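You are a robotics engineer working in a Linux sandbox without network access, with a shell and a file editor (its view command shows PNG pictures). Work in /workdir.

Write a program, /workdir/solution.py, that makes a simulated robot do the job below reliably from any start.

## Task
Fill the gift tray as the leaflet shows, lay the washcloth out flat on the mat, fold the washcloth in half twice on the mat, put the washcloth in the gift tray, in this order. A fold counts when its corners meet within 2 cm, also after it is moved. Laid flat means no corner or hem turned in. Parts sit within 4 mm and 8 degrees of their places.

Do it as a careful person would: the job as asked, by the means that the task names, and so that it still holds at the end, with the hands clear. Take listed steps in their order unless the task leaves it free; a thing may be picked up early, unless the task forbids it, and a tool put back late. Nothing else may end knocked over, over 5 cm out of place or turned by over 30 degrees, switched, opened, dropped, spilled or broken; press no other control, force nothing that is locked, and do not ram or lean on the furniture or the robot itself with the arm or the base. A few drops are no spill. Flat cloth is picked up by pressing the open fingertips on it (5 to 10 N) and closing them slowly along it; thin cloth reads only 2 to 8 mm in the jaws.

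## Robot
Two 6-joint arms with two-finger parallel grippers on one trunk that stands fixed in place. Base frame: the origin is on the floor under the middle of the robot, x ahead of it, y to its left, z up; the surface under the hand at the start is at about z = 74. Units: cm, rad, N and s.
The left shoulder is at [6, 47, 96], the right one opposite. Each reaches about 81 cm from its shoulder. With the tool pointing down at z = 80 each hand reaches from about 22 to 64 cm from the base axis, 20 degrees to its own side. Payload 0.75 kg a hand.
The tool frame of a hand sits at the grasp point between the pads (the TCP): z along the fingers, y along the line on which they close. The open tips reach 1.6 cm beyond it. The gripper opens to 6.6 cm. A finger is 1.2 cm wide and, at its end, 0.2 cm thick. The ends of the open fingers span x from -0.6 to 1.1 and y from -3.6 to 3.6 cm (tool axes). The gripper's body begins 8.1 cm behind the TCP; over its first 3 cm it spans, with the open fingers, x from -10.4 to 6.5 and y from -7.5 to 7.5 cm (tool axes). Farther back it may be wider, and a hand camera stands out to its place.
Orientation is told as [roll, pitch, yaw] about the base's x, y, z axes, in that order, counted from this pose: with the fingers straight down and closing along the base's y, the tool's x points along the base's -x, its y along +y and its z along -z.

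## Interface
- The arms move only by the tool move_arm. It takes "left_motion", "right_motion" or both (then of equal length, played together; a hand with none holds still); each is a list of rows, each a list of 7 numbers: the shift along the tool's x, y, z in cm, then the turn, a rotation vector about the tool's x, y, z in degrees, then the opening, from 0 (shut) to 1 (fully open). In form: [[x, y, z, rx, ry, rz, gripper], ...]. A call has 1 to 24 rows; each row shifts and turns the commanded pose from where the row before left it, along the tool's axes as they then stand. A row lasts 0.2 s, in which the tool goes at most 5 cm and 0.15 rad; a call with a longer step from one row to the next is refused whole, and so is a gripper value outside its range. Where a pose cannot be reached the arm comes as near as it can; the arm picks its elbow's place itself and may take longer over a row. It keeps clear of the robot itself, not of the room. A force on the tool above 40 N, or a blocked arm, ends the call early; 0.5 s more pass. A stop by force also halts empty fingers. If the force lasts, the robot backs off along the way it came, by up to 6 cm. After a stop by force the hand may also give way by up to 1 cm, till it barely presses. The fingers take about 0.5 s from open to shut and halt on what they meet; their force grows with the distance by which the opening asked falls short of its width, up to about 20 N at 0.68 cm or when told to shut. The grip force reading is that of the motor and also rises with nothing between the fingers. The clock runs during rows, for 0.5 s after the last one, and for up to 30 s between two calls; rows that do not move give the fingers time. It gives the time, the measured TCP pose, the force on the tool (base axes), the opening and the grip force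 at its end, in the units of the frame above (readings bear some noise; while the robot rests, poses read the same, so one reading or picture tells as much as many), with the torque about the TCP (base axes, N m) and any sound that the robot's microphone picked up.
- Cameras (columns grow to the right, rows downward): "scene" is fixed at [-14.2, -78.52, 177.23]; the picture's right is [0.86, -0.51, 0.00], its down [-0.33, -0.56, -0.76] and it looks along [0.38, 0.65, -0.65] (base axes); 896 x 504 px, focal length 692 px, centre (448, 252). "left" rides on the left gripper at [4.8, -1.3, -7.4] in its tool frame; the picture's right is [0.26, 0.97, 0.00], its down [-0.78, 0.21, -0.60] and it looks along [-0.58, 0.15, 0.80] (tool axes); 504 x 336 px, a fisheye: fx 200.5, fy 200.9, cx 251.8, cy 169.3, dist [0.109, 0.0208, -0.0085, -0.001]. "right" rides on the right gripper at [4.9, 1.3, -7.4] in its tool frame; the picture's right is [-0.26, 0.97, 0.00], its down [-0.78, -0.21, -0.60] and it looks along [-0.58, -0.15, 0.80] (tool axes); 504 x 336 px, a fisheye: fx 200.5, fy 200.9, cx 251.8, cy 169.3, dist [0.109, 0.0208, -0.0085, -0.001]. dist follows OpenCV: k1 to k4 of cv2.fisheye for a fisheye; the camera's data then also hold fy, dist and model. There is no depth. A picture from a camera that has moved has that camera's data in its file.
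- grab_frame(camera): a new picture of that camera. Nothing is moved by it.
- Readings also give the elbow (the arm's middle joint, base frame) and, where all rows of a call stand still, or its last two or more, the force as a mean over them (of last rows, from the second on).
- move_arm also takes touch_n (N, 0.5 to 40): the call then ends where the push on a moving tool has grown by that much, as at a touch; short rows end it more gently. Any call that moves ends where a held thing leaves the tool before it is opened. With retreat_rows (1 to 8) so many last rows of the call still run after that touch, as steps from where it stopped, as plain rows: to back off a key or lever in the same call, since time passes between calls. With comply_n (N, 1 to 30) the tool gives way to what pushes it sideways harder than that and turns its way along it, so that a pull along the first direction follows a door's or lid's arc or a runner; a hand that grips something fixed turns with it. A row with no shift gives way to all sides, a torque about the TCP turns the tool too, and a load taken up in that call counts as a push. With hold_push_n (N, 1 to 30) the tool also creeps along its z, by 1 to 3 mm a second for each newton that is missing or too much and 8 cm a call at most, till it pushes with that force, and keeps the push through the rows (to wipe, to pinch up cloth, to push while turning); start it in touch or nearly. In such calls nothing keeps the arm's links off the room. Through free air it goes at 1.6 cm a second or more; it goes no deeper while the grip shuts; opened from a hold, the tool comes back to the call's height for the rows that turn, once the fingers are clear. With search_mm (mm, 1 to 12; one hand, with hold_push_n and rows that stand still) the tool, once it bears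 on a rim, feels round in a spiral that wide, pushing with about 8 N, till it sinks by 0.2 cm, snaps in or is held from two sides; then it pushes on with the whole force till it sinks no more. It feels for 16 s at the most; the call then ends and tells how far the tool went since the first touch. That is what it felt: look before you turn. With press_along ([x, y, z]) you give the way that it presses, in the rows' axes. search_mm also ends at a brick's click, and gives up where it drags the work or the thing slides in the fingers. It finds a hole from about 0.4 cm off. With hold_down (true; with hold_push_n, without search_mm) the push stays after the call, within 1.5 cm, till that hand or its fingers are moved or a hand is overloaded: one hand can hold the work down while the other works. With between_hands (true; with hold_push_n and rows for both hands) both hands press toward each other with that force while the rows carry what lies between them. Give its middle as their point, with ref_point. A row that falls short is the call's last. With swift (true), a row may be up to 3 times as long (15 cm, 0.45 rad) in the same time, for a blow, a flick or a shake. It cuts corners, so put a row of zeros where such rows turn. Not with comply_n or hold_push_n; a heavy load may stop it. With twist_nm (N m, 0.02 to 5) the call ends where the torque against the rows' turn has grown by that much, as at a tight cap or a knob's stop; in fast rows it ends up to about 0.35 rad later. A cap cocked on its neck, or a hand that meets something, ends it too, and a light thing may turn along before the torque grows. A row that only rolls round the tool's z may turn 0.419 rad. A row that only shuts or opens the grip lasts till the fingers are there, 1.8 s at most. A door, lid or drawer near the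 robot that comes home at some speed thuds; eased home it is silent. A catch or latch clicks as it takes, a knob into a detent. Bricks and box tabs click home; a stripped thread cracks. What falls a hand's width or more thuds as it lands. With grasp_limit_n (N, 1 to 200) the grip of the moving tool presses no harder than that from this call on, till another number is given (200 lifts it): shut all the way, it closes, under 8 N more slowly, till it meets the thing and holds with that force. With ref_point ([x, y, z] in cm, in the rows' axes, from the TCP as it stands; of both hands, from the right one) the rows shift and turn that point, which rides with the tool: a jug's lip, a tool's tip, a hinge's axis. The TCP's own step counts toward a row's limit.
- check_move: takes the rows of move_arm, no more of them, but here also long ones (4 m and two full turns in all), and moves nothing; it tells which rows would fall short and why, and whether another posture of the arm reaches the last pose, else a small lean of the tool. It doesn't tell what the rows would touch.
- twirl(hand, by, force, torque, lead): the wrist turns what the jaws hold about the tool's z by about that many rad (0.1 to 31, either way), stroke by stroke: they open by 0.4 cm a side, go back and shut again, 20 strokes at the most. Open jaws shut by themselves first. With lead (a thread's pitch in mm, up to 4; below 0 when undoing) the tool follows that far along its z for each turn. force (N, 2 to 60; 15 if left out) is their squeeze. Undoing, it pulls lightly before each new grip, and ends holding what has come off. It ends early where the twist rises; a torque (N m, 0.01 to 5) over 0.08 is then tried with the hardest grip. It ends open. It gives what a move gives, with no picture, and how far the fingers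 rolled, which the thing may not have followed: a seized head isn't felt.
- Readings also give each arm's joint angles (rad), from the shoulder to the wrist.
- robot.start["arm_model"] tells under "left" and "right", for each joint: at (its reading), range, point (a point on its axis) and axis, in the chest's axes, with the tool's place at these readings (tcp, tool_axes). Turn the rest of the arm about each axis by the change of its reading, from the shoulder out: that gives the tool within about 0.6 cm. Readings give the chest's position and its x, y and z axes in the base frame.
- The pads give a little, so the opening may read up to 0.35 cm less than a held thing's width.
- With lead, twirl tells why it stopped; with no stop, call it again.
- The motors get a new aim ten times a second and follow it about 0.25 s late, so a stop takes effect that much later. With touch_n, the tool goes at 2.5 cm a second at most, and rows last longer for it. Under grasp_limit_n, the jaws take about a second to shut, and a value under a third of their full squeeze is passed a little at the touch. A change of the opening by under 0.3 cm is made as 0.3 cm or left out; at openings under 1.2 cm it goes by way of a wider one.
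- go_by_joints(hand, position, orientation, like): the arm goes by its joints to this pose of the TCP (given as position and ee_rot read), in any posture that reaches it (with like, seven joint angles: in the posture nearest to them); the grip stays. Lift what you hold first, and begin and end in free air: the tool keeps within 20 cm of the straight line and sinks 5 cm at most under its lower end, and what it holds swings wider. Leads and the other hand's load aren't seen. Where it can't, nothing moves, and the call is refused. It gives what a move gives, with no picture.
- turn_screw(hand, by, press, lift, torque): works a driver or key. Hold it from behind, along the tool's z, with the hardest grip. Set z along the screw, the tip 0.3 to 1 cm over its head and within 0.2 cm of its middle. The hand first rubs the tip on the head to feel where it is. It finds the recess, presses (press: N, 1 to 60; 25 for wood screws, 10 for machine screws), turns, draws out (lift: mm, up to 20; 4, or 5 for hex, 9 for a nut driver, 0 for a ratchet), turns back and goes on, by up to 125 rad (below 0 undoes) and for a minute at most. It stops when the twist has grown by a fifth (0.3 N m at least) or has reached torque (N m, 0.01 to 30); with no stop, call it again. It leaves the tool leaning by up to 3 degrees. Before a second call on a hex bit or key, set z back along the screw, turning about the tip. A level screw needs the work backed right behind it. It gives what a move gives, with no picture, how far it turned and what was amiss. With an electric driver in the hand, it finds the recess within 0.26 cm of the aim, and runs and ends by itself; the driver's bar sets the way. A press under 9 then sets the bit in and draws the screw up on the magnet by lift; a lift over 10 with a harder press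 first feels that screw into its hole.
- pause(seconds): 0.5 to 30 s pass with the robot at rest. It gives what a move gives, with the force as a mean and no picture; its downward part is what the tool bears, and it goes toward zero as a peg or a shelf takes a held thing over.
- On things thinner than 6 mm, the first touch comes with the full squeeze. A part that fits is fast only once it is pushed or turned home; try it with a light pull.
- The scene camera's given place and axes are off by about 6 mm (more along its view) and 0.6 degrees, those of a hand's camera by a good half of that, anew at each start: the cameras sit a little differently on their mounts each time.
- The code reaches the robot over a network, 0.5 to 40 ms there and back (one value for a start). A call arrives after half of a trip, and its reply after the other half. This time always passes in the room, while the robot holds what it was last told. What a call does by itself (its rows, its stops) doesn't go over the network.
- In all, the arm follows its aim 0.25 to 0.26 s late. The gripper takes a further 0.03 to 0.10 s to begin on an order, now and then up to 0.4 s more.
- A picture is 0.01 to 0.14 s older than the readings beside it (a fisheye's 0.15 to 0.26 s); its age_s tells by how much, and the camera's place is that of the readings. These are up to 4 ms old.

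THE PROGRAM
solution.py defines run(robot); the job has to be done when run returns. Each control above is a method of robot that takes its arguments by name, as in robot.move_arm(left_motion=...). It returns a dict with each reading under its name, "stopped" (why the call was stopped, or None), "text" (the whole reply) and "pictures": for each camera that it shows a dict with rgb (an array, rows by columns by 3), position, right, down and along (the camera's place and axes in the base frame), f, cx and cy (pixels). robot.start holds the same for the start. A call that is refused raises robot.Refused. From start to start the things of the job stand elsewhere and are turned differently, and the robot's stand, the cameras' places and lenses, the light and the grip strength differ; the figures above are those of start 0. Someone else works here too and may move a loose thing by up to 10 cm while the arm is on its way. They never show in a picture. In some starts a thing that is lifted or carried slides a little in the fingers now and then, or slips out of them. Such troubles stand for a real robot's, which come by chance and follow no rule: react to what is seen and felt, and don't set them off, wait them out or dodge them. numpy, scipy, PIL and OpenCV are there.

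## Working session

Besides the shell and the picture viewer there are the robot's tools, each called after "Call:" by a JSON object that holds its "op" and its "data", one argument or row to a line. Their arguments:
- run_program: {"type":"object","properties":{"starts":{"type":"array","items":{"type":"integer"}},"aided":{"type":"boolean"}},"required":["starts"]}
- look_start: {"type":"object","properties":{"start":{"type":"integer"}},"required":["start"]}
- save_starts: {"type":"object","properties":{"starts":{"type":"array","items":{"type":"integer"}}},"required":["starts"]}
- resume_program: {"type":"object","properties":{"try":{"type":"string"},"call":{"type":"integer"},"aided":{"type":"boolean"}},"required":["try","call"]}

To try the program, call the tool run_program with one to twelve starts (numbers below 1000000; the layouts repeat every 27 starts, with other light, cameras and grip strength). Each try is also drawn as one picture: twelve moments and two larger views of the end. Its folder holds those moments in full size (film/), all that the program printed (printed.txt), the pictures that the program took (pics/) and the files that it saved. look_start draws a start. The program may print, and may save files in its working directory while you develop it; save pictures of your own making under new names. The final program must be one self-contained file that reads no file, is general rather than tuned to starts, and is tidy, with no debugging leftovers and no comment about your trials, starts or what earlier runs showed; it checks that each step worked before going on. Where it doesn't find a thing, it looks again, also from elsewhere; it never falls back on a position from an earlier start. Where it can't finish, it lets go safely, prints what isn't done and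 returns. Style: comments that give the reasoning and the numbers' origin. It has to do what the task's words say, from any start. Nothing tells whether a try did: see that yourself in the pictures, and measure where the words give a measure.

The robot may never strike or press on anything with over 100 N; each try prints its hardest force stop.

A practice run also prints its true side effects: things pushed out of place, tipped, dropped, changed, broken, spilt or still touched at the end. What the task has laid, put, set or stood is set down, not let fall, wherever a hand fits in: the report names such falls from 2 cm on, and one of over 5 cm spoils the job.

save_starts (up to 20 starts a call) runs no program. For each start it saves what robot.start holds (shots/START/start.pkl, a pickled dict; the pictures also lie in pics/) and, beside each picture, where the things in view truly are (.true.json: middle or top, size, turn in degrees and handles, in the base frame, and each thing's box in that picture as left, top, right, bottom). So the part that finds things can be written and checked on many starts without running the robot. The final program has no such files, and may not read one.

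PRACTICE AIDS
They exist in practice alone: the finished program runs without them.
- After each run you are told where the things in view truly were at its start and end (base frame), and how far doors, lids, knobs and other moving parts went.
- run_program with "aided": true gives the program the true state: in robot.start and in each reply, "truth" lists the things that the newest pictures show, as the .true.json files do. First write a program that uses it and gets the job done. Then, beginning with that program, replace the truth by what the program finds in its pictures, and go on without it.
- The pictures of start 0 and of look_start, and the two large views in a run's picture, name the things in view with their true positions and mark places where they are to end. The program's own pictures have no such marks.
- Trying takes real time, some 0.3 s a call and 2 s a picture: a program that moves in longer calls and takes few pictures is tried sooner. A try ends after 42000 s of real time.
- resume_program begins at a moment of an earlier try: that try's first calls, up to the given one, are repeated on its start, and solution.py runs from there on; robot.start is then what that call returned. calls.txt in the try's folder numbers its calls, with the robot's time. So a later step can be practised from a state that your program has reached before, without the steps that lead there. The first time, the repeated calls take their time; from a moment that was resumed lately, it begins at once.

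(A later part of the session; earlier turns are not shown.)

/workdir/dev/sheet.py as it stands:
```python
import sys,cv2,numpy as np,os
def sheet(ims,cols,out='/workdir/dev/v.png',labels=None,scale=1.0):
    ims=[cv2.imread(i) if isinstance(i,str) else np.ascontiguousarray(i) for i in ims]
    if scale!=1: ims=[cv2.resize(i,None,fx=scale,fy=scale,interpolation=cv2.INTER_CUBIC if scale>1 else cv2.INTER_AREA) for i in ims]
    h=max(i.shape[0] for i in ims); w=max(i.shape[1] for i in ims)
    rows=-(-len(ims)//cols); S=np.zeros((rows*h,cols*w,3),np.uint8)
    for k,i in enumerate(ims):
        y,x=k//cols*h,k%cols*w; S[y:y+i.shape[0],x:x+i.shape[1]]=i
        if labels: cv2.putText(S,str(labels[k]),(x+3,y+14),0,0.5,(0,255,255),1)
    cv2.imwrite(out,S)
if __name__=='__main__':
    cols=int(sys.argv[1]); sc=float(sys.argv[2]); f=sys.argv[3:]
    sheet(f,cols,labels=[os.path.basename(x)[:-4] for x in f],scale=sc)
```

```bash
cd /workdir; sed -n 1,170p src/b_view.py; grep -n "def in_tray" -A12 src/h_spread.py; cat src/h_layers.py
```

```text
# ---------------------------------------------------------------------------
# Pictures
# ---------------------------------------------------------------------------

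def finger_solids(width, margin=0.0):
    """Convex hulls of both fingers in the tool frame, as half spaces
    (normal, offset): a taper and the knuckle, fitted to their outlines."""
    solids = []
    for side in (1, -1):
        gap = width / 2
        taper = [[0, -side, 0, -gap], [0, 0, 1, TIP], [1, 0, 0.11, 1.4], [-1, 0, 0.13, 0.65],
                 [0, side, 0.38, gap + 0.86], [0, 0, -1, 7]]
        knuckle = [[0, -side, 0, -gap - 0.5], [0, side, 0, gap + 3.9], [0, 0, 1, -3.0],
                   [1, 0, -0.28, 2.97], [-1, 0, 0, 2.2], [0, 0, -1, 9]]
        solids += [np.array(solid, float) + [0, 0, 0, margin] for solid in (taper, knuckle)]
    return solids


def entry(origin, directions, solid):
    """How far rays go till they enter a convex solid (inf where they miss it)."""
    rate = directions @ solid[:, :3].T
    t = (solid[:, 3] - solid[:, :3] @ origin) / np.where(np.abs(rate) < 1e-9, 1e-9, rate)
    near, far = np.where(rate < 0, t, 0).max(-1), np.where(rate >= 0, t, np.inf).min(-1)
    return np.where(near < far, near, np.inf)


def sample(image, pixels):
    """Bilinear values at an array of (column, row); zero outside the image."""
    flat = np.float32(pixels).reshape(-1, 2)
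    padded = np.pad(flat, ((0, -len(flat) % 1024 + 1024), (0, 0))).reshape(-1, 1024, 2)
    values = cv2.remap(np.float32(image), padded, None, cv2.INTER_LINEAR)
    return values.reshape(-1, *image.shape[2:])[:len(flat)].reshape(pixels.shape[:-1] + image.shape[2:])


def disc(radius):
    return cv2.getStructuringElement(cv2.MORPH_ELLIPSE, (2 * radius + 1,) * 2)


class View:
    """One picture of a hand's fisheye camera and where it was taken from."""

    def __init__(self, picture, camera, arm):
        self.rgb = np.uint8(picture["rgb"])
        self.focal = np.array([picture["f"], picture["fy"]])
        self.centre = np.array([picture["cx"], picture["cy"]])
        self.bend = np.r_[picture["dist"][::-1], 1.0]
        self.camera, self.arm, self.q, self.tool = camera, arm, arm.q.copy(), arm.tool
        rows, columns = self.rgb.shape[:2]
        self.pixels = np.stack(np.meshgrid(np.arange(columns), np.arange(rows)), -1).astype(np.int16)
        # Usable pixels: inside the lens circle, above the gripper's rail (which
        # crosses the lowest 45 rows) and clear of the fingers.
        coarse = self.pixels[::2, ::2]
        mount = arm.mount()
        directions = self.own_rays(coarse) @ mount[:3, :3].T
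        fingers = np.any([np.isfinite(entry(mount[:3, 3], directions, solid))
                          for solid in finger_solids(arm.width, 0.08)], axis=0)
        self.fingers = cv2.resize(np.uint8(fingers), (columns, rows), interpolation=cv2.INTER_NEAREST) > 0
        self.lens = (norm(self.pixels - self.centre) < 245) & (self.pixels[..., 1] < rows - 45)
        self.clear = self.lens & ~self.fingers

    @property
    def eye(self):
        return self.camera[:3, 3]

    def own_rays(self, pixels):
        flat = (np.asarray(pixels, float) - self.centre) / self.focal
        bent = angle = np.maximum(norm(flat), 1e-9)
        for _ in range(10):
            angle = bent / np.polyval(self.bend, np.minimum(angle, 1.4) ** 2)
        return np.concatenate([flat * (np.sin(angle) / bent)[..., None], np.cos(angle)[..., None]], -1)

    def rays(self, pixels):
        return self.own_rays(pixels) @ self.camera[:3, :3].T

    def project(self, points):
        local = apply(inv(self.camera), points)
        off_axis = np.maximum(norm(local[..., :2]), 1e-9)
        angle = np.arctan2(off_axis, local[..., 2])
        bent = angle * np.polyval(self.bend, np.minimum(angle, 1.4) ** 2)
        return self.centre + self.focal * local[..., :2] * (bent / off_axis)[..., None]

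    def on_level(self, pixels, z):
        """Where the pixels' rays meet the height z (far off if they never do)."""
        rays = self.rays(pixels)
        return self.eye + rays * ((z - self.eye[2]) / np.minimum(rays[..., 2], -1e-3))[..., None]

    def at(self, image, points):
        return sample(image, self.project(points))

    def find_table_colour(self):
        """The table is the commonest bright hue within the arms' reach."""
        floor = self.on_level(self.pixels, TABLE)
        near = self.clear & (np.abs(floor[..., 0] - 42) < 22) & (np.abs(floor[..., 1]) < 60)
        colours = cv2.blur(np.float32(self.rgb), (5, 5))[near] + 1
        colours = colours[colours[:, 1] > 1.04 * colours[:, 0]]
        greenness = colours[:, 1] ** 2 / (colours[:, 0] * colours[:, 2])
        return np.median(colours[greenness > np.percentile(greenness, 90) ** 0.7], axis=0)

    def balance(self, table_colour):
        """Takes out the camera's cast by the table's colour. In logs of red/green and
        blue/green, grey then lies at (0.18, 0.12) and each colour on a ray from it."""
        self.smooth = cv2.GaussianBlur(np.float32(self.rgb), (0, 0), 0.8)
        logs = np.log((self.smooth + 2) / (table_colour + 2))
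        red, blue = logs[..., 0] - logs[..., 1] - 0.18, logs[..., 2] - logs[..., 1] - 0.12
        # In a bright picture red is the first to clip; it may then be up to 30 % higher.
        clipped = (self.smooth[..., 0] > 250) & (self.smooth[..., 2] < 225)
        red = red + np.log([1.0, 1.15, 1.3], dtype=np.float32)[:, None, None] * clipped
        self.hue, self.chroma, self.light = np.degrees(np.arctan2(blue, red)), np.hypot(red, blue), logs[..., 1].copy()
        self.masks = {}

    def mask(self, colour):
        if colour not in self.masks:
            hue, spread, weakest, strongest, darkest, lightest = COLOURS[colour]
            fits = (np.abs(wrap(self.hue - hue)) <= spread) & (self.chroma >= weakest) & (self.chroma < strongest)
            fits = fits.any(0) & (self.light > darkest) & (self.light < lightest)
            if colour == "white":   # where red has clipped, pale wood differs from white only in blue
                fits = np.where(self.smooth[..., 0] > 250, self.smooth[..., 2] > 248, fits)
            self.masks[colour] = (self.with_sheen(fits) if colour == "cloth" else fits) & self.clear
        return self.masks[colour]

    def with_sheen(self, cloth):
        """Adds the pale patches that a lamp leaves on the cloth, and the white streaks between them.
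        Their chroma lies between that of paper and that of walnut. The cloth's blurred rim is left out."""
        pale = (np.abs(self.hue[0] + 24) < 22) & (np.abs(self.chroma[0] - 0.19) < 0.09) & (self.light > -0.35) & ~cloth
        pale, solid = (cv2.morphologyEx(np.uint8(image), cv2.MORPH_OPEN, disc(size)) for image, size in ((pale, 1), (cloth, 3)))
        joined = cv2.morphologyEx(pale | solid, cv2.MORPH_CLOSE, disc(7)) & (cloth | (self.light > -0.35) & ~self.mask("table"))
        labels = cv2.connectedComponents(joined)[1]
        return cloth | np.isin(labels, labels[(solid & joined) > 0]) & (cv2.dilate(pale, disc(7)) > 0)

    def moved_to(self, tool):
        """This picture's frame at another pose of the hand, to foresee what it would show."""
        view = copy.copy(self)
        view.tool, view.camera = tool, tool @ self.arm.mount()
        return view


# Hue and its spread, then the ranges of chroma and of light (log, against the
# table), measured on the things in bright and dim light.
COLOURS = {
    "table": (-146, 30, 0.11, 0.4, -0.75, 9),
    "mat": (140, 35, 0.05, 0.4, -9, -0.2),
    "cloth": (-18, 14, 0.24, 9, -1.5, 9),
    "walnut": (-43, 10, 0.26, 9, -1.9, 0),
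    "wood": (-67, 15, 0.1, 0.5, -1.0, 9),
    "any wood": (-57, 25, 0.1, 9, -1.9, 9),   # the tray with the insert in it
    "yellow": (-86, 16, 0.36, 9, -0.8, 9),
    "purple": (58, 16, 0.18, 9, -1.2, 9),
    "pink": (15, 18, 0.13, 9, -0.8, 9),
    "blue": (160, 16, 0.25, 9, -0.9, 9),
    "white": (0, 180, 0, 0.1, -0.35, 9),
}


# ---------------------------------------------------------------------------
# Fitting shapes to the edges in pictures
# ---------------------------------------------------------------------------

def polyline(corners, spacing=0.25, closed=True):
    """Points along a polygon, each with its tangent, clear of the corners."""
    corners = np.array(corners, float)
    ends = np.roll(corners, -1, axis=0) if closed else corners[1:]
    parts = []
    for a, b in zip(corners, ends):
        count = max(2, int(norm(b - a) / spacing))
        shares = (np.arange(count) + 0.75) / (count + 0.5)
        parts.append(np.c_[a + shares[:, None] * (b - a), np.tile(unit(b - a), (count, 1))])
    return np.vstack(parts)

47:    def in_tray(self, points):
48-        """Whether points lie in the tray's free part, or at most over its walls."""
49-        return (np.abs(apply(inv(self.things[TRAY].pose), points) - CLOTH_PLACE)[..., :2] < TRAY.size[0] / 2).all()
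50-
51-    def hands_meet(self, tools):
52-        """Whether the hands come within 2 cm, along the line between them, if one or both go to new poses."""
53-        left, right = (tools.get(arm, arm.tool) for arm in self.arms)
54-        across = unit(level((left - right)[:3, 3]))
55-        return (apply(left, HAND_CORNERS) @ across).min() - (apply(right, HAND_CORNERS) @ across).max() < 2
56-
57-    def go(self, paths, speed=25.0, **options):
58-        if not self.move_both(paths, speed, **options):
59-            raise Lost("a hand was stopped on its way")


# ---------------------------------------------------------------------------
# How the corners of the folded cloth lie on one another
# ---------------------------------------------------------------------------

NEAR_END, FAR_END, ON_MAT, IN_TRAY = range(4)   # both ends of the strip, then the packet in two places
# The layers of a fold lie 0.55 cm apart, so the second fold leaves the inner one pi * 0.55 =
# 1.75 cm too long. A slant of the first fold moves a part of that to the strip's other end.
# For that the upper layer stands out by this much at the near end, and short at the far one.
SURPLUS, SKEW = 1.75, np.array([0.7, -0.65])
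FACING = np.array([heading(angle)[:2] for angle in (12, 34, 56, 78)])


class Corner:
    """An open corner of the folded cloth: the point of the floor where its outermost
    edges cross, and the two directions that they face."""

    def __init__(self, stage, point, first, second):
        self.stage, self.point, self.first, self.second = stage, point, first, second
        self.axes = np.c_[first, second, UP]

    def at(self, *offset):
        return self.point + self.axes @ offset

    def edge(self, view):
        """The points of a picture's outline round the corner, in its axes; None if they are hidden."""
        outline = Outline([view], (self.point[:2] - 11, self.point[:2] + 11), self.point[2], 0.08)
        spots = ((outline.points - self.point) @ self.axes)[:, :2]
        own = norm(spots - spots[spots.sum(1).argmax()]) < 3
        return spots[own] if outline.area > 20 and outline.real[own].all() else None

    def follow(self, view):
        """Moves the point to where a picture from above shows it; returns that sight."""
        spots = self.edge(view)
        if spots is None or norm(spots.max(0)) > 5:
            raise Lost("the washcloth is no longer where it was")
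        self.point = self.at(*spots.max(0), 0)
        return (view.eye - self.point) @ self.axes, ((spots - spots.max(0)) @ FACING.T).max(0)

    def sight(self, view):
        """The camera's place, and how far out it sees the cloth reach in some directions."""
        spots = self.edge(view)
        return None if spots is None else ((view.eye - self.point) @ self.axes, (spots @ FACING.T).max(0))


class Layers:
    """The layers of plain cloth cannot be told apart in a picture, but its outline is seen to
    1 mm, and a slanted view shifts high corners against low ones. So many guesses are drawn from
    the way that folds scatter, and each wanders till it fits the outlines that have been seen."""

    def __init__(self, chance):
        self.chance, self.sights, self.base = chance, {}, None
        self.luck = chance.normal(size=(200, 32))

    @staticmethod
    def corners(luck):
        """For each stage the corners of all guesses, from the lowest layer up, in a Corner's axes."""
        wild = np.sinh(0.5 * luck) / 0.5   # big slips are less rare than a bell curve has them
        # The means and spreads are measured ones, in cm. The first fold is off at each end
        # across the strip (skew) and along it (slide), partly at both ends alike.
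        skew = SKEW + 0.3 * (wild[:, :1] + wild[:, 1:3])
        slide = 0.3 * (skew[:, :1] - skew[:, 1:]) + (0.35, 0.05) + 0.18 * (wild[:, 3:4] + wild[:, 4:6])
        near, far = np.c_[-slide[:, 0], skew[:, 0]], np.c_[slide[:, 1], skew[:, 1]]
        # The second fold lays the near pair of corners on the far pair.
        upper = near + (SURPLUS, -0.1) + (0.27, 0.3) * wild[:, 6:8]
        lower = far + (0.0, 0.12) + (0.08, 0.18) * wild[:, 8:10]
        packet = np.stack([-lower, lower, upper, -upper], 1) / 2
        packet[:, 2:] += (0.5, 0.3) * wild[:, None, 10:12]
        # Carrying shears the layers a little, and the lowest ones are held least well.
        carried = packet + np.outer((-0.25, -0.1, 0.1, 0.25), (0, 1))
        carried += ((0.2, 0.4), (0.2, 0.3), (0.15, 0.2), (0.15, 0.2)) * wild[:, 12:20].reshape(-1, 4, 2)
        places = np.hstack([np.stack([0 * near, near, 0 * far, far], 1), packet, carried])
        # Corners float above the floor: by so much, give or take so much.
        usual, spread = np.array([(0.35, 0.2), (1.05, 0.5)] * 2 + [(0.3, 0.12), (0.8, 0.25), (1.5, 0.5), (2.75, 0.45)] * 2).T
        stages = np.split(np.dstack([places, np.maximum(0.2, usual + spread * wild[:, 20:])]), (2, 4, 8), axis=1)
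        return [stage - stage.max(1, keepdims=True) * (1, 1, 0) for stage in stages]

    @staticmethod
    def misses(corners, sight):
        """How much farther than the guesses a picture shows the cloth to reach."""
        eye, reach = sight
        shadows = eye[:2] + (corners - eye)[..., :2] * eye[2] / (eye[2] - corners[..., 2:])
        return reach - (shadows @ FACING.T).max(1)

    def misfit(self, luck):
        """Minus the log of each guess's likelihood. A shift of all corners together is free."""
        total, stages = 0.0, self.corners(luck)
        for stage, sights in self.sights.items():
            misses = np.stack([self.misses(stages[stage], sight) for sight in sights], 1)
            shifts = misses @ np.linalg.pinv(FACING).T
            misses -= shifts.mean(1, keepdims=True) @ FACING.T
            total = total + 4 * np.log1p((misses ** 2).mean(2) / 0.16 ** 2).sum(1)
            if stage == ON_MAT:   # the lower pair is still where it was seen before the fold, to 0.2 cm
                drift = stages[stage][:, :2, :2].mean(1) + shifts[:, 0] - self.base
                total = total + 3 * np.log1p((drift ** 2).sum(1) / 0.38 ** 2)
        return total

    def sift(self):
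        """Metropolis steps that keep the bell curve of the luck, at first with a lenient misfit."""
        misfit, shape = self.misfit(self.luck), self.luck.shape
        for leniency in np.maximum(np.geomspace(8, 0.125, 900), 1):
            share = self.chance.uniform(size=shape) ** 2 * (self.chance.uniform(size=shape) < 0.12)
            luck = np.sqrt(1 - share ** 2) * self.luck + share * self.chance.normal(size=shape)
            new = self.misfit(luck)
            better = new - misfit < leniency * self.chance.exponential(size=len(luck))
            self.luck[better], misfit[better] = luck[better], new[better]

    def middle(self, corner, view):
        """The point of the floor under the mean of a corner's layers, by a new picture from above."""
        corners = self.corners(self.luck)[corner.stage]
        shift = np.linalg.pinv(FACING) @ self.misses(corners, corner.follow(view)).mean(0)
        return corner.at(*corners.mean((0, 1))[:2] + shift, 0)

    def odds(self):
        """The share of the guesses in which all corners meet within 2 cm, at every stage."""
        places = [corners[..., :2] for corners in self.corners(self.luck)]
        return np.all([norm(stage[:, None] - stage[:, :, None]).max((1, 2)) < 2 for stage in places], axis=0).mean()
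```

```bash
cd /workdir; cat dev/s.py; python3 dev/s.py 032_start511 400 700 'seated|refit|Lost|report|odds|search|spot|found|not ' | cut -c1-190 | tail -60
```

```text
exec(open('/workdir/dev/rd.py').read())
run=sys.argv[1]; lo=int(sys.argv[2]) if len(sys.argv)>2 else 0; hi=int(sys.argv[3]) if len(sys.argv)>3 else 99999; g=sys.argv[4] if len(sys.argv)>4 else ''
import re
for n,k,r in rd(run):
    if n=='note' and k['tag']=='say' and lo<=k['n']<=hi and re.search(g,k['text']):
        t=re.sub(r'\s+',' ',k['text']).replace('[ ','[')
        if 'Traceback' in t: t=t[-250:]
        if 'vs truth' in t: print('  |T',t[9:],end='')
        else: print(f"\n[{k['n']} t{k['time']:.0f}]",t[:330],end='')
print()

[411 t559] odds 0.685
[451 t616] odds 0.865
[482 t670] refit insert [0.01 0.08 0.1 0.46 -0.13 -0.66] 0.77 197
[500 t692] odds 0.75
[506 t702] refit insert [-0.11 0.64 0.02 -0.03 -0.03 0.39] 0.59 107
[506 t702] seated soap [0.01 -0.52 -0.46 0.81 -0.2 0.93] 0.77
[506 t702] seated candle [0.02 -0.57 -0.45 0.02 -0.63 1.03] 0.79
[506 t702] seated bottle [0.06 -0.69 0.43 -1.46 1.24 -0.02] 0.55
[506 t702] seated lip balm [0.09 -0.58 -0.28 0.19 0.31 0.06] 0.75
[512 t710] refit insert [-0.02 -0. -0. 0.13 0.03 0.02] 0.8 118
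[512 t710] seated soap [-0.02 -0.47 -0.47 1.26 0.23 1.13] 0.8
[512 t710] seated candle [0.03 -0.56 -0.44 -0.13 -0.98 0.24] 0.79
[512 t710] seated bottle [0.07 -0.43 -0.07 -4.11 -0.48 0.01] 0.33
[512 t710] seated lip balm [0.14 -0.32 -0.01 2.14 -0.89 0.03] 0.61
[521 t728] refit soap [0.25 -0.11 0.14 0.17 0. -1.53] 0.53 87
[533 t744] refit insert [-0.01 0.05 0.08 0.49 -0.06 -0.43] 0.72 171
[539 t752] LOST the soap cannot be brought within reach
[545 t763] refit insert [0.01 0.13 0.08 0.67 -0.07 -0.69] 0.73 233
[551 t772] LOST the soap cannot be brought within reach
[557 t782] refit insert [0.01 0.11 0.09 0.76 -0.09 -0.68] 0.76 239
[566 t802] refit soap [0.71 0.08 -0.18 0.5 -4.56 -1.05] 0.66 92
[578 t818] refit insert [-0.07 0.08 0.14 0.42 -0.14 -0.57] 0.67 172
[584 t826] LOST the soap cannot be brought within reach
[590 t838] refit insert [0. 0.08 0.12 0.71 -0.16 -0.97] 0.64 207
[596 t846] LOST the soap cannot be brought within reach
[602 t856] refit insert [-0.02 0.1 0.18 0.7 -0.12 -0.65] 0.73 232
[608 t865] LOST the soap cannot be brought within reach
[614 t875] refit insert [-0.05 0.1 0.12 0.59 -0.05 -0.49] 0.68 213
[623 t911] refit soap [0.05 0.19 0.03 -0.09 0.04 0.06] 0.6 58
[631 t924] refit soap held [0.05 0.16 0.24 0.69 -0.1 0.01] 0.74 42
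[638 t935] refit soap [-0.16 -0.16 -0.11 0.71 0.03 -0.63] 0.76 103
[647 t947] refit soap held [-0.12 0.16 0.05 1.38 0.39 0.03] 0.76 77
[647 t947] refit insert [0.03 0.13 -0.1 0.06 0.14 0.95] 0.85 88
[665 t969] refit insert [0.04 -0.38 -0.01 -0. 0.08 -0.14] 0.81 171
[665 t969] seated soap [0.02 0.27 -0.16 1.35 0. 0.06] 0.93
[665 t969] refit insert [-0.03 0.01 -0.01 -0.02 -0.19 -0.24] 0.86 140
```

```bash
cd /workdir; for r in 489 492 497 500 505 509 510 511; do echo == $r; python3 dev/s.py 032_start$r 0 2000 'seated' | cut -c1-130 | tail -14; done
```

```text
== 489

[175 t235] seated insert [0.03 -0.02 0.04 0.56 0.24 0.11] 0.81
[205 t277] seated card [-0.07 -0.16 -0.1 -0.8 -0.17 0.39] 0.63
[232 t314] seated soap [0.08 -0.03 -0.16 -2.73 -0.41 1.24] 0.77
[258 t346] seated candle [0.03 0.06 -0.2 -0.01 -0.5 0.01] 0.84
[286 t380] seated bottle [-0.17 0.03 -0.14 0.06 0.39 1.67] 0.75
[313 t410] seated lip balm [-0.06 -0.08 -0.17 -0.2 -0.4 5.59] 0.78
[716 t1007] seated soap [-0. -0.1 -0.18 0.99 0.7 0.8 ] 0.73
[716 t1007] seated candle [-0.02 -0.05 -0.12 1.34 -0.61 -0.01] 0.85
[716 t1007] seated bottle [0.01 -0.24 -0.05 -0.33 0.18 0.02] 0.69
[716 t1007] seated lip balm [0. 0. 0. 0. 0. 0.] 0.0
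[722 t1015] seated lip balm [0. 0. 0. 0. 0. 0.] 0.0
== 492

[102 t126] seated insert [-0.01 -0.01 0.06 -0.32 0.24 0.4 ] 0.92
[165 t215] seated card [0.09 0.1 0.1 0.67 -0.17 -1.13] 0.7
[191 t248] seated soap [-0.21 0.04 -0.18 1.86 1.1 -0.67] 0.59
[219 t284] seated candle [0.03 -0.05 -0.15 -0.61 0.19 -1.32] 0.84
[247 t315] seated bottle [0.06 -0.02 -0.08 -0.03 0.2 3.41] 0.74
[273 t344] seated lip balm [0.05 -0. -0.03 -0.01 -0.02 -0. ] 0.87
[537 t738] seated soap [-0.06 0.13 -0.26 1.23 -0.35 1.24] 0.76
[537 t738] seated candle [-0.13 0.09 -0.02 0.03 0.76 0. ] 0.72
[537 t738] seated bottle [0.2 -0.01 -0.18 0.01 -0.69 0.02] 0.67
[537 t738] seated lip balm [0.07 -0.04 -0.21 -0.53 0.59 0.01] 0.81
== 497

[128 t169] seated insert [0.01 0.05 -0.06 -0.5 0.18 0.18] 0.92
[158 t208] seated card [0.2 -0.1 0.43 0.96 -0.89 0.15] 0.59
[186 t241] seated soap [-0.15 0.11 -0.21 2.5 0.32 0.07] 0.68
[211 t275] seated candle [-0.07 0.05 -0.2 -0.34 0.23 1.63] 0.87
[239 t307] seated bottle [0.17 -0.09 -0.14 0.45 -0.14 -2.84] 0.76
[266 t337] seated lip balm [0.07 -0.04 -0.28 0.1 0.34 -3.64] 0.78
[741 t1034] seated soap [-0.15 0.08 -0.17 1.16 -0.16 0.99] 0.81
[741 t1034] seated candle [-0.12 0.13 -0.01 0.04 0.56 0. ] 0.64
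[741 t1034] seated bottle [0.13 -0.06 -0.15 -0.16 -0.79 0. ] 0.73
[741 t1034] seated lip balm [0.03 0.01 -0.15 -0.34 0.35 -0.03] 0.76
== 500

[166 t210] seated insert [-0.07 0. -0.01 0.14 0.29 0.09] 0.84
[211 t273] seated card [0.13 0.03 -0.06 0.54 -0.17 -0.24] 0.68
[240 t314] seated soap [-0.15 0. -0.03 -0.28 0.7 -0.85] 0.75
[264 t347] seated candle [-0.01 0.01 -0.08 -0.13 -0.15 -1.76] 0.83
[290 t377] seated bottle [-0.05 0.01 0.01 0.68 -0.17 -3.82] 0.75
[364 t468] seated lip balm [-0.25 0.26 -0.02 0.1 0.06 0. ] 0.09
[370 t475] seated lip balm [-0.07 -0.33 0.02 -1.67 -0.04 -0. ] 0.38
== 505

[175 t272] seated insert [0.02 -0.01 0.06 -0.22 -0.01 -0.41] 0.87
== 509

[133 t169] seated insert [-0.17 0.1 1.08 0.38 5.43 0.2 ] 0.84
[139 t178] seated insert [-0.1 0.15 1.06 -0.04 5.1 0.33] 0.84
[185 t242] seated insert [-0.06 0.07 0.02 0.42 0.23 -0.05] 0.85
[234 t309] seated card [0.13 0.03 0.08 0.83 0.1 -0.05] 0.6
[261 t342] seated soap [-0.03 0.06 -0.17 1.46 0.94 -2.24] 0.63
[345 t507] seated bottle [-0.02 -0.04 0. 0.41 0.17 -0. ] 0.77
[480 t794] seated candle [0.04 -0.11 0.07 -0.66 0.36 2.78] 0.77
[545 t888] seated lip balm [-0.15 0.11 -0.21 -0.31 -0.39 -0.02] 0.85
[824 t1306] seated soap [0.04 -0.03 -0.21 0.15 0.29 -1.16] 0.61
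[824 t1306] seated candle [0.1 -0.14 -0.22 -0.32 -0.72 3.19] 0.81
[824 t1306] seated bottle [-0.02 -0.01 -0.11 0.31 0.15 -0. ] 0.71
[824 t1306] seated lip balm [0.06 0.22 -0.2 0.61 0.12 0.06] 0.78
== 510

[185 t263] seated insert [0. 0.05 0. -0.05 0.17 0.72] 0.89
[236 t333] seated card [0.02 -0.12 -0.09 -0.26 0.64 -0.65] 0.63
[263 t365] seated soap [-0.16 0.09 -0.16 1.27 0.47 -0.06] 0.66
[290 t400] seated candle [0.09 -0.06 -0.26 -0.58 0.45 -0.17] 0.87
[339 t459] seated bottle [0.24 -0.04 -0.44 0.16 0.02 0.31] 0.74
[366 t492] seated lip balm [0.12 0.09 -0.09 -0.21 0.11 0.08] 0.84
== 511
[159 t217] seated card [-0.11 0.11 -0.05 1.5 -0.28 1.44] 0.63
[186 t254] seated soap [-0.09 0.14 -0.2 1.13 0.31 1.93] 0.91
[212 t287] seated candle [-0.12 -0. -0.15 -0.2 -0.73 4.32] 0.83
[240 t320] seated bottle [-0.17 0.08 -0.14 0.06 0.31 -2.84] 0.73
[267 t352] seated lip balm [-0.27 0.06 -0.1 -0.35 -0.33 0.02] 0.91
[506 t702] seated soap [0.01 -0.52 -0.46 0.81 -0.2 0.93] 0.77
[506 t702] seated candle [0.02 -0.57 -0.45 0.02 -0.63 1.03] 0.79
[506 t702] seated bottle [0.06 -0.69 0.43 -1.46 1.24 -0.02] 0.55
[506 t702] seated lip balm [0.09 -0.58 -0.28 0.19 0.31 0.06] 0.75
[512 t710] seated soap [-0.02 -0.47 -0.47 1.26 0.23 1.13] 0.8
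[512 t710] seated candle [0.03 -0.56 -0.44 -0.13 -0.98 0.24] 0.79
[512 t710] seated bottle [0.07 -0.43 -0.07 -4.11 -0.48 0.01] 0.33
[512 t710] seated lip balm [0.14 -0.32 -0.01 2.14 -0.89 0.03] 0.61
[665 t969] seated soap [0.02 0.27 -0.16 1.35 0. 0.06] 0.93
```

```bash
cd /workdir; python3 dev/s.py 032_start500 290 380 '' | cut -c1-170 | grep -v '^$' | head -90
```

```text
[290 t377] refit insert [-0.08 0.17 0.04 -0.05 0.2 -0.34] 0.8 113
[290 t377] seated bottle [-0.05 0.01 0.01 0.68 -0.17 -3.82] 0.75
[290 t377] refit insert [0. 0. 0. -0.04 0.21 -0. ] 0.81 113
[293 t379] refit lip balm [0.14 -0.07 0.12 0.5 -0.16 0.31] 0.76 94
[295 t382] take lip balm [-0.11 0.06 -0.08] [0.8 0.4 0. ]
[296 t383] width 1.55
[300 t388] refit lip balm held [0.02 -0.02 0.12 -0.46 -0.53 -0.02] 0.71 46
[300 t388] refit insert [-0. -0. -0.01 -0.08 0.01 -0.21] 0.66 75
[302 t390] way [0.9 0.44 0. ]
[303 t392] sweep [-0.25 -0.12 -0.3 ] [-0.23 -0.15 -0.12 -7.94 16.26 0.1 ] [1.3 -0.3 4.9]
[304 t393] sweep [0.45 0.22 -0.37] [0.22 0.08 -0.4 -8.18 16.63 -0.15] [-6.1 -2.6 1. ]
[305 t394] sweep [0.67 0.33 -0.82] [0.62 0.09 -0.66 -8.14 16.47 -0.27] [-6.3 -3.8 3.9]
[306 t396] sweep [0.62 0.09 -1.1 ] [1. 0.13 -0.86 0.07 -0.63 0.2 ] [4.9 1.4 -0.2]
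[307 t398] sweep [1. 0.13 -2. ] [1.11 0.19 -1.06 0.17 -0.51 0.2 ] [-9.8 -4.5 15.2]
[310 t401] refit lip balm held [-0.78 0.04 0.16 -0.05 8.67 0.02] 0.68 50
[313 t403] refit lip balm held [0.14 -0.01 0.03 -0.13 -1.97 -0. ] 0.68 47
[313 t403] refit insert [-0.25 0.51 0.07 -0.03 -0.07 0.73] 0.31 36
[319 t411] refit insert [-0.11 0.12 -0. -0.01 -0.02 -3.66] 0.39 18
[319 t411] refit insert [0.08 -0.5 0.04 -0.06 -0.06 -4.37] 0.61 91
[323 t418] refit lip balm held [0.03 0.01 -0.09 -0.02 0.74 -0. ] 0.58 40
[323 t418] refit insert [0.22 0.01 -0.07 -0.06 0.07 -0.28] 0.22 25
[327 t422] way [0.46 -0.89 0. ]
[328 t423] sweep [-0.13 0.25 -0.3 ] [1.49 -0.41 1.53 16.71 5.35 -1.05] [0.7 -7.3 19.3]
[329 t426] sweep [0.23 -0.44 1.28] [0.67 -0.51 1.42 16.09 7.62 0.15] [-1.1 -1.2 1.1]
[330 t427] sweep [0.35 -0.67 0.71] [0.83 -0.51 1.36 16.17 7.18 0.36] [1.3 -2.7 11.3]
[331 t429] sweep [0.46 -0.89 0.41] [0.92 -0.65 1.22 16.29 7.11 0.19] [-0.4 -0.1 10.1]
[334 t431] refit lip balm held [-1.44 0.1 0.53 0.57 16.22 0.07] 0.74 55
[337 t435] refit lip balm held [-0.09 0.01 0.11 -0.1 0.17 0. ] 0.59 44
[337 t435] refit insert [0.36 -0.51 0.03 -0.04 0.05 6.72] 0.15 17
[343 t443] refit insert [-0. 0.1 -0. -0.02 -0.02 -3.99] 0.52 17
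[343 t443] refit insert [-0.07 -0.47 0.02 -0.04 -0. -4.09] 0.63 92
[347 t449] refit lip balm held [0.02 -0.02 -0.02 -0.11 -0.03 0.04] 0.7 52
[347 t449] refit insert [0.4 -0.04 0.06 -0.03 -0.04 2.03] 0.2 23
[351 t453] way [0.91 0.41 0. ]
[352 t454] sweep [-0.25 -0.12 -0.3 ] [-0.29 -0.33 -0.42 -7.53 16.55 -0.28] [1.8 1.3 5.3]
[353 t456] sweep [0.45 0.21 -0.67] [0.27 -0.25 -0.92 -7.86 17.14 -0.37] [-3.9 -2.7 4. ]
[354 t457] sweep [0.82 0.37 -0.7 ] [0.62 0.01 -1.14 -7.71 17.28 -0.3 ] [-3. -1.6 1.4]
[355 t458] sweep [1.05 0.48 -0.82] [0.98 0.19 -0.91 -7.5 16.68 -0.31] [-1. -0.7 0.5]
[356 t460] sweep [0.98 0.19 -1.21] [1.13 0.48 -0.85 0.13 -0.48 0.59] [6.1 2.3 1.6]
[357 t462] sweep [1.13 0.48 -2. ] [1.78 0.47 -1.43 0.23 -0.87 0.24] [1.1 0.6 7.7]
[364 t468] refit insert [0.08 -0.19 0.02 -0. -0.05 1.66] 0.39 29
[364 t468] seated lip balm [-0.25 0.26 -0.02 0.1 0.06 0. ] 0.09
[370 t475] refit insert [-0.29 -0.25 -0. 0. 0. 0.28] 0.32 11
[370 t475] seated lip balm [-0.07 -0.33 0.02 -1.67 -0.04 -0. ] 0.38
[370 t475] LOST the lip balm is not in its seat
[376 t483] refit insert [-0.05 -0.24 -0. -0.01 0. 0.69] 0.46 21
[376 t483] refit insert [-0.07 -0.07 -0.03 -0.11 -0.05 0.11] 0.54 136
```

```bash
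cd /workdir; sed -n 1,202p src/d_things.py; sed -n 1,97p src/c_shapes.py
```

```text
# ---------------------------------------------------------------------------
# Finding things: their colours give a rough pose, their edges the exact one
# ---------------------------------------------------------------------------

class Thing:
    """A shape and its pose, which rides with its carrier: a thing, a hand or None."""

    def __init__(self, shape):
        self.shape, self.name = shape, shape.name
        self.carrier = self.offset = None
        self.origin = self.held_width = None   # where it was taken from, and what the jaws then read
        self.seated, self.sweeps = False, 0

    def settle(self, M, carrier):
        self.carrier, self.offset = carrier, M if carrier is None else inv(carrier.pose) @ M

    def rides_on(self, carrier):
        return self.carrier is carrier or (isinstance(self.carrier, Thing) and self.carrier.rides_on(carrier))

    @property
    def pose(self):
        return self.offset if self.carrier is None else self.carrier.pose @ self.offset

    @property
    def middle(self):
        return apply(self.pose, self.shape.middle)

    @property
    def points(self):
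        return apply(self.pose, self.shape.points)


def lean_of(M):
    """Degrees between a pose's z and the vertical."""
    return np.degrees(np.arccos(min(1.0, abs(M[2, 2]))))


def level_grid(low, high, step, z):
    xs, ys = (np.arange(a, b + step / 2, step) for a, b in zip(low, high))
    return np.stack([*np.meshgrid(xs, ys, indexing="ij"), np.full((len(xs), len(ys)), z)], -1)


def votes(view, colour):
    """For a colour 1, for the bare ground -1, and less against for what may hide it."""
    ground = view.mask("table") | view.mask("mat")
    return np.select([view.mask(colour), ground, view.clear], [1.0, -1.0, -0.4], 0.0)


def candidates(shape, views, area):
    """The likeliest places in an area: spots of the thing's colour and size."""
    found = []
    # From straight above, the lip balm shows nothing but its cap.
    for part in shape.parts if shape is BALM else shape.parts[:1]:
        grid = level_grid(*area, 0.5, TABLE + part.points[:, 2].mean())
        seen = sum(view.at(view.clear, grid) for view in views)
        plan = sum(view.at(view.mask(part.colour), grid) for view in views) / (seen + 0.5)
        sigma = np.sqrt(shape.size[0] * shape.size[1]) / 3 / 0.5
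        blurred = [cv2.GaussianBlur(plan, (0, 0), k * sigma, borderType=cv2.BORDER_CONSTANT) for k in (1, 2.5)]
        score = blurred[0] - blurred[1]
        peaks = (score == cv2.dilate(score, disc(6))) & (score > max(0.01, 0.4 * score.max()))
        found += list(grid[peaks][np.argsort(-score[peaks])[:3]])
    return found


def match(shape, stance, views, centre, radius, yaws, floor):
    """Slides the thing's silhouettes, with a border that counts against, over the
    views' votes. Returns the best agreement (1 at most) and its pose."""
    step = np.clip(shape.size.max() / 40, 0.15, 0.3)
    level = floor + apply(stance, shape.middle)[2]
    half = int((norm(shape.size[:2]) / 2 + shape.size[2] + 1) / step)
    slack = int(radius / step)
    grid = level_grid(centre[:2] - (half + slack) * step, centre[:2] + (half + slack) * step, step, level)
    colours = {part.colour for part in shape.parts} - {None}
    plans = {(view, colour): view.at(votes(view, colour), grid) for view in views for colour in colours}
    best = (-np.inf, None)
    for yaw in yaws:
        M = upright(*centre[:2], floor, yaw) @ stance
        agreement = weight = 0.0
        for (view, colour), plan in plans.items():
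            own, other = np.zeros((2, 2 * half + 1, 2 * half + 1), np.uint8)
            for part in shape.parts:
                rays = apply(M, part.corners) - view.eye
                cast = view.eye + rays * ((level - view.eye[2]) / np.minimum(rays[:, 2:], -1.0))
                cells = np.int32(16 * ((cast[:, :2] - centre[:2]) / step + half)[:, ::-1])
                cv2.fillConvexPoly(own if part.colour == colour else other, cv2.convexHull(cells), 1, shift=4)
            template = (2 * np.float32(own) - cv2.dilate(own, disc(4))) * (1 - other)
            agreement = agreement + cv2.matchTemplate(plan, template, cv2.TM_CCORR)
            weight = weight + cv2.matchTemplate(np.float32(plan != 0), np.abs(template), cv2.TM_CCORR)
        # Half a silhouette is added, so that a glimpse cannot score high.
        score = agreement / (weight + 0.5 * np.abs(template).sum() + 1)
        cell = np.unravel_index(score.argmax(), score.shape)
        if score[cell] > best[0]:
            best = (score[cell], shifted(M, np.r_[(np.array(cell) - slack) * step, 0]))
    return best


def visible_edges(shape, M, view, others):
    """The edges that no part of the thing itself, or of another, hides from a view."""
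    edges = shape.edges(apply(inv(M), view.eye))
    points = apply(M, edges[:, :3])
    shown = view.at(view.clear, points) > 0.5
    for other, place in [(shape, M)] + [(thing.shape, thing.pose) for thing in others]:
        eye = apply(inv(place), view.eye)
        rays = apply(inv(place), points) - eye
        for part in other.parts:
            # Its own parts are shrunk, or they would hide their edges; others grow by their error.
            margin = -0.03 if other is shape else 0.08
            shown &= entry(eye, rays, part.solid + [0, 0, 0, margin]) > 1
    return edges[shown]


# How far a pose may be from the guess (cm and rad): resting on a support, in level
# axes, and held in the jaws, in the tool's axes, where it can slide and swivel.
RESTING = (1.0, 1.0, 0.2, 0.01, 0.01, 0.1)
HELD = (0.5, 0.1, 0.5, 0.015, 0.1, 0.02)
ASKEW = (0.7, 0.7, 0.4, 0.1, 0.1, 0.05)   # with one side on the rim of its seat
PROPPED = (1.0, 1.0, 1.0, 0.15, 0.15, 0.1)   # anyhow on other things


def fit_shape(shape, guess, views, others, reach=5.0, spread=RESTING, axes=None):
    """Fits a shape to the edges in views, from up to `reach` pixels away. Returns
    its pose, the share of its edge points that agree and their number."""
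    frame = pose(apply(guess, shape.middle)) if axes is None else axes
    in_frame, change = inv(frame) @ guess, np.eye(4)
    for reach in np.geomspace(reach, 1.5, 4):
        M, sightings, total = frame @ change @ in_frame, [], 0
        for view in views:
            edges = visible_edges(shape, M, view, others)
            points, pixels, normals = find_edges(view, M, edges, view.smooth, reach, least=7.0)
            sightings.append((view, frame, apply(in_frame, points), pixels, normals))
            total += len(edges)
        change, miss, _ = fit_edges(sightings, change, np.eye(4), spread, reach / 3)
    agreeing = (np.abs(miss) < 0.8).sum()
    return frame @ change @ in_frame, agreeing / (total + 10), agreeing


def facing(view, point, within=60.0):
    return norm(point - view.eye) < within and view.at(view.lens, np.array([point]))[0] > 0.5


def nearest_views(views, point):
    return sorted((view for view in views if facing(view, point)), key=lambda view: norm(view.eye - point))[:4]


def askew_fits(shape, seat, views, others):
    """Scored poses of a part that hangs in its seat, with one side on the rim."""
    fits = []
    for way, rise in itertools.product(range(0, 360, 90 if shape.period else 60), (0.45, 0.8)):
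        half = min(np.abs(heading(way)) @ shape.size, shape.size[:2].max()) / 2
        guess = seat @ pose(UP * (POCKET_DEPTH - rise), rot(heading(way + 90) * min(0.45, rise / half)))
        M, share, _ = fit_shape(shape, guess, views, others, 9.0, ASKEW)
        agreement, _ = match(shape, pose(R=M[:3, :3]), views, M[:3, 3], 0.3, [0], M[2, 3])
        fits.append((agreement + share - 0.1, M))   # in doubt, a part stands straight
    return fits


def propped_fits(shape, rough, views, others):
    """Scored poses of a thing that has fallen onto others, and lies higher and aslant."""
    fits, middle = [], pose(apply(rough, shape.middle))
    slants = [np.zeros(3)] + [0.2 * heading(yaw_of(rough) + turn) for turn in range(0, 360, 90)]
    for lift, slant in itertools.product((1.0, 3.0, 5.0), slants):
        stance = middle @ pose(UP * lift, rot(slant)) @ inv(middle) @ rough
        _, M = match(shape, pose(R=stance[:3, :3]), views, stance[:3, 3], 3.0, [0], stance[2, 3])
        M, share, _ = fit_shape(shape, M, views, others, 9.0, PROPPED)
        agreement, _ = match(shape, pose(R=M[:3, :3]), views, M[:3, 3], 0.3, [0], M[2, 3])
        fits.append((agreement + share - 0.07, M))
    return fits


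def search(shape, views, others, area, floors=(TABLE + 0.25,), last=None, seat=None, fallen=False):
    """The pose of a shape somewhere in an area (lowest and highest x, y), or None. Its
    last known pose, if it stood upright, is always among those tried, and so is its seat."""
    hits, fits = [], []
    if seat is not None and nearest_views(views, seat[:3, 3]):
        fits = askew_fits(shape, seat, nearest_views(views, seat[:3, 3]), others)
    if last is not None and lean_of(last) < 10 and nearest_views(views, last[:3, 3]):
        level = upright(*last[:2, 3], min(floors, key=lambda floor: abs(floor - last[2, 3])), yaw_of(last))
        hits.append((1.0, level, np.eye(4), shape.period, nearest_views(views, last[:3, 3])))
    for centre in candidates(shape, views, area):
        near = nearest_views(views, centre)
        for stance, floor in itertools.product(shape.stances if near else [], floors):
            turns = 180 if shape.period else 360 * (abs(stance[2, 2]) < 0.9)
            agreement, M = match(shape, stance, near, centre, 2 + shape.size.max() / 4, range(0, max(turns, 1), 15), floor)
            hits.append((agreement, M @ inv(stance), stance, turns, near))
            if shape is TRAY:   # nearly square, so a quarter turn may score better by chance
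                hits.append((agreement, M @ upright(0, 0, 0, 90), stance, turns, near))
    for _, base, stance, turns, near in sorted(hits, key=lambda hit: -hit[0])[:5]:
        yaws = yaw_of(base) + (np.arange(-9, 10, 1.5) if turns else np.zeros(1))
        agreement, rough = match(shape, stance, near, base[:3, 3], 1.5, yaws, base[2, 3])
        # A silhouette may be the same after half a turn; inner edges tell which is right.
        for turn in range(0, max(shape.period, 1), 180) if agreement > 0.15 else []:
            M, share, _ = fit_shape(shape, rough @ upright(0, 0, 0, turn), near, others)
            fits.append((agreement + share, M))
    # True poses score 0.3 to 0.65 by colour and 0.6 to 0.95 by edges.
    score, M = max(fits, key=lambda fit: fit[0], default=(0, None))
    if fallen and M is not None and score < 1.3:
        for turn in range(0, max(shape.period, 1), 180):
            fits += propped_fits(shape, M @ upright(0, 0, 0, turn), nearest_views(views, M[:3, 3]) or views, others)
        score, M = max(fits, key=lambda fit: fit[0])
    return M if score > 0.8 else None


# ---------------------------------------------------------------------------
# The things' shapes, measured in close pictures. Each has its origin in the
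# middle of its foot, x along its length.
# ---------------------------------------------------------------------------

def ring(x, y, radius, z, count=32):
    """Points of a circle, each with its tangent."""
    angles = np.arange(count) * 2 * np.pi / count
    cos, sin, zero = np.cos(angles), np.sin(angles), np.zeros(count)
    return np.c_[x + radius * cos, y + radius * sin, zero + z, -sin, cos, zero]


def lattice(low, high, spacing=0.6):
    axes = [np.linspace(a, b, int((b - a) / spacing) + 2) for a, b in zip(low, high)]
    return np.stack(np.meshgrid(*axes), -1).reshape(-1, 3)


def box_solid(low, high):
    return np.r_[np.c_[np.eye(3), high], np.c_[-np.eye(3), -np.array(low)]]


class Block:
    """A box-shaped part: its solid, points that fill it, its corners and edges."""

    def __init__(self, colour, length, width, height, x=0.0, y=0.0):
        foot, top = (rectangle(x, y, length, width, z) for z in (0.0, height))
        self.colour, self.corners = colour, np.r_[foot, top]
        self.solid, self.points = box_solid(foot[0], top[2]), lattice(foot[0], top[2])
        self.lines = np.vstack([polyline(foot), polyline(top)] + [polyline(pair, closed=False) for pair in zip(foot, top)])

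    def edges(self, eye):
        return self.lines


class Drum:
    """A round part; the edges of its sides depend on where it is seen from."""

    def __init__(self, colour, diameter, low, high):
        self.colour, self.radius, self.ends = colour, diameter / 2, (low, high)
        self.rims = np.vstack([ring(0, 0, self.radius, z) for z in self.ends])
        self.corners = self.rims[:, :3]
        sides = np.c_[ring(0, 0, 1, 0, 16)[:, :3], np.full(16, 0.98 * self.radius)]
        self.solid = np.r_[sides, [[0, 0, 1, high], [0, 0, -1, -low]]]
        self.points = np.vstack([ring(0, 0, radius, z, 16)[:, :3] for z in np.linspace(low, high, 8)
                                 for radius in (self.radius, self.radius / 2)])

    def edges(self, eye):
        half = np.degrees(np.arccos(min(1.0, self.radius / (norm(eye[:2]) + 1e-9))))
        feet = [self.radius * heading(bearing(eye) + turn) for turn in (half, -half)]
        return np.vstack([self.rims] + [polyline([foot + UP * z for z in self.ends], 0.2, False) for foot in feet])


class Shape:
    """`parts` are convex; `lines` are edges beyond (or, with own_edges off, in place
    of) theirs. `period` is the turn after which it looks the same, 0 if round."""

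    def __init__(self, name, parts, period, lines=(), own_edges=True, topples=False):
        self.name, self.parts, self.period = name, parts, period
        self.lines, self.own_edges = list(lines), own_edges
        self.points = np.vstack([part.points for part in parts])
        self.low, self.high = self.points.min(0), self.points.max(0)
        self.size, self.middle = self.high - self.low, (self.low + self.high) / 2
        # The ways in which it can rest, each with its middle over the origin.
        turns = [(0, 0, 0)] + [(0, 90, 0)] * topples + [(90, 0, 0)] * (topples and period > 0)
        self.stances = []
        for turn in turns:
            R = rot(np.radians(turn))
            self.stances.append(pose(UP * (np.abs(R) @ self.size)[2] / 2 - R @ self.middle, R))

    def edges(self, eye):
        return np.vstack([part.edges(eye) for part in self.parts if self.own_edges] + self.lines)


TRAY_FLOOR, TRAY_RIM, INSERT_TOP, POCKET_DEPTH = 0.5, 2.4, 3.0, 1.6
TRAY = Shape("tray", [Block("any wood", 21.2, 27.6, TRAY_FLOOR)]
             + [Block("any wood", 0.6, 27.6, TRAY_RIM, x=x) for x in (-10.3, 10.3)]
             + [Block("any wood", 21.2, 0.6, TRAY_RIM, y=y) for y in (-13.5, 13.5)]
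             + [Block("any wood", 0.6, 0.6, TRAY_RIM, x, 6.9) for x in (-9.7, 9.7)], 180, own_edges=False,
             lines=[polyline(rectangle(0, 0, *size), 0.4)
                    for size in ((21.2, 27.6, 0), (21.2, 27.6, TRAY_RIM), (20.0, 26.4, TRAY_RIM))])
CANDLE = Shape("candle", [Drum("purple", 4.2, 0, 5.0)], 0, topples=True)
BOTTLE = Shape("bottle", [Drum("pink", 3.2, 0, 5.5), Drum(None, 2.4, 6.0, 7.2)], 0, topples=True)
BALM = Shape("lip balm", [Drum("blue", 1.6, 0, 4.6), Drum("white", 1.7, 4.6, 6.4)], 0, topples=True)
SOAP = Shape("soap", [Block("yellow", 6.0, 2.2, 4.8)], 180, topples=True)
CARD = Shape("card", [Block("white", 6.0, 0.25, 7.0)], 180)
REST = Shape("card rest", [Block("wood", 7.4, 3.2, 2.6)], 180)
# Where the leaflet puts the parts: the insert behind the tray's two stops with
# its slot toward the end wall, and the gifts in the pockets of the insert.
BAY = pose((0, 10.2, TRAY_FLOOR))
POCKETS = {CARD: (-1.07, 1.65), SOAP: (-1.07, -1.0), CANDLE: (-7.16, 0.0), BOTTLE: (4.58, 0.0), BALM: (8.25, 0.0)}
INSERT = Shape("insert", [Block("walnut", 19.8, 5.8, INSERT_TOP)], 360, lines=[
    polyline(rectangle(*POCKETS[CARD], 6.15, 0.35, INSERT_TOP)),
    polyline(rectangle(*POCKETS[SOAP], 6.15, 2.35, INSERT_TOP)),
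    *(ring(*POCKETS[shape], radius, INSERT_TOP) for shape, radius in ((CANDLE, 2.175), (BOTTLE, 1.68), (BALM, 0.93)))])
SEATS = {shape: pose((*place, INSERT_TOP - POCKET_DEPTH)) for shape, place in POCKETS.items()} | {INSERT: BAY}
```

```bash
cd /workdir; sed -n 1,40p dev/rd.py; ls runs | tail -45 | tr '\n' ' '
```

```text
import sys,pickle,glob; sys.path.insert(0,'/workdir/dev')
import os,time
SRC=sorted(glob.glob('/workdir/src/[a-y]_*.py'))
exec(''.join(open(f).read() for f in SRC))
from sheet import sheet
np.set_printoptions(precision=2,suppress=True,linewidth=200)
import functools
@functools.lru_cache(2)
def _chunk(run,k): return pickle.load(open(f'/workdir/runs/{run}/pics_{k}.pkl','rb'))
class Pic(dict):
    def __getitem__(s,key):
        v=dict.__getitem__(s,key)
        return cv2.imdecode(_chunk(s.run,v//70)[v%70],cv2.IMREAD_UNCHANGED) if key=='rgb' else v
class Png(dict):
    def __getitem__(s,key):
        v=dict.__getitem__(s,key)
        return cv2.imread(f'/workdir/runs/{s.run}/pics/{v}.png')[:,:,::-1].copy() if key=='rgb' else v
def stream(run):
    log=[]; f=open(f'/workdir/runs/{run}/stream.pkl','rb')
    while True:
        try: log.append(pickle.load(f))
        except Exception: break
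    names=iter(sorted((os.path.basename(f)[:-4] for f in glob.glob(f'/workdir/runs/{run}/pics/*.png') if not os.path.basename(f).startswith('000')),key=lambda n:int(n.split('_')[0])))
    for n,k,r in log[1:]:
        for c,p in list((r.get('pictures') or {}).items()):
            p['rgb']=next(names); assert p['rgb'].endswith(c); r['pictures'][c]=Png(p); r['pictures'][c].run=run
    return log
def rd(run):
    if os.path.exists(f'/workdir/runs/{run}/stream.pkl'): return stream(run)
    log=pickle.load(open(f'/workdir/runs/{run}/log.pkl','rb'))
    for n,k,r in log[1:]:
        for c,p in list((r.get('pictures') or {}).items()):
            if isinstance(p['rgb'],int): r['pictures'][c]=Pic(p); r['pictures'][c].run=run
    return log
def runs(*prefixes): return sorted(f.split('/')[-2] for r in prefixes for f in glob.glob(f'/workdir/runs/{r}*/log.pkl')+glob.glob(f'/workdir/runs/{r}*/stream.pkl'))
def calls(log): return [e for e in log if e[0] not in ('note','start')]
def tdict(tr): return {a['name']+('_goal' if 'top' in a and a['name']=='gift tray' else ''):a for a in tr or []}
def views(log, final=True, only=None):
    """Views of a log; calibration pictures get the final calibration"""
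    st=log[0][2]; arms={h:Arm(h,st) for h in ('left','right')}; out=[]; tr=tdict(st.get('truth'))
027_start364 027_start367 027_start370 027_start373 027_start376 027_start377 028_start382 028_start385 028_start387 028_start390 028_start393 028_start395 028_start396 028_start398 028_start404 029_start409 029_start412 029_start414 029_start417 029_start420 029_start422 029_start423 029_start425 029_start431 030_start433 030_start434 030_start445 031_start459 031_start460 031_start461 031_start464 031_start467 031_start469 031_start472 031_start478 031_start483 032_start489 032_start492 032_start497 032_start500 032_start505 032_start507 032_start509 032_start510 032_start511 
```

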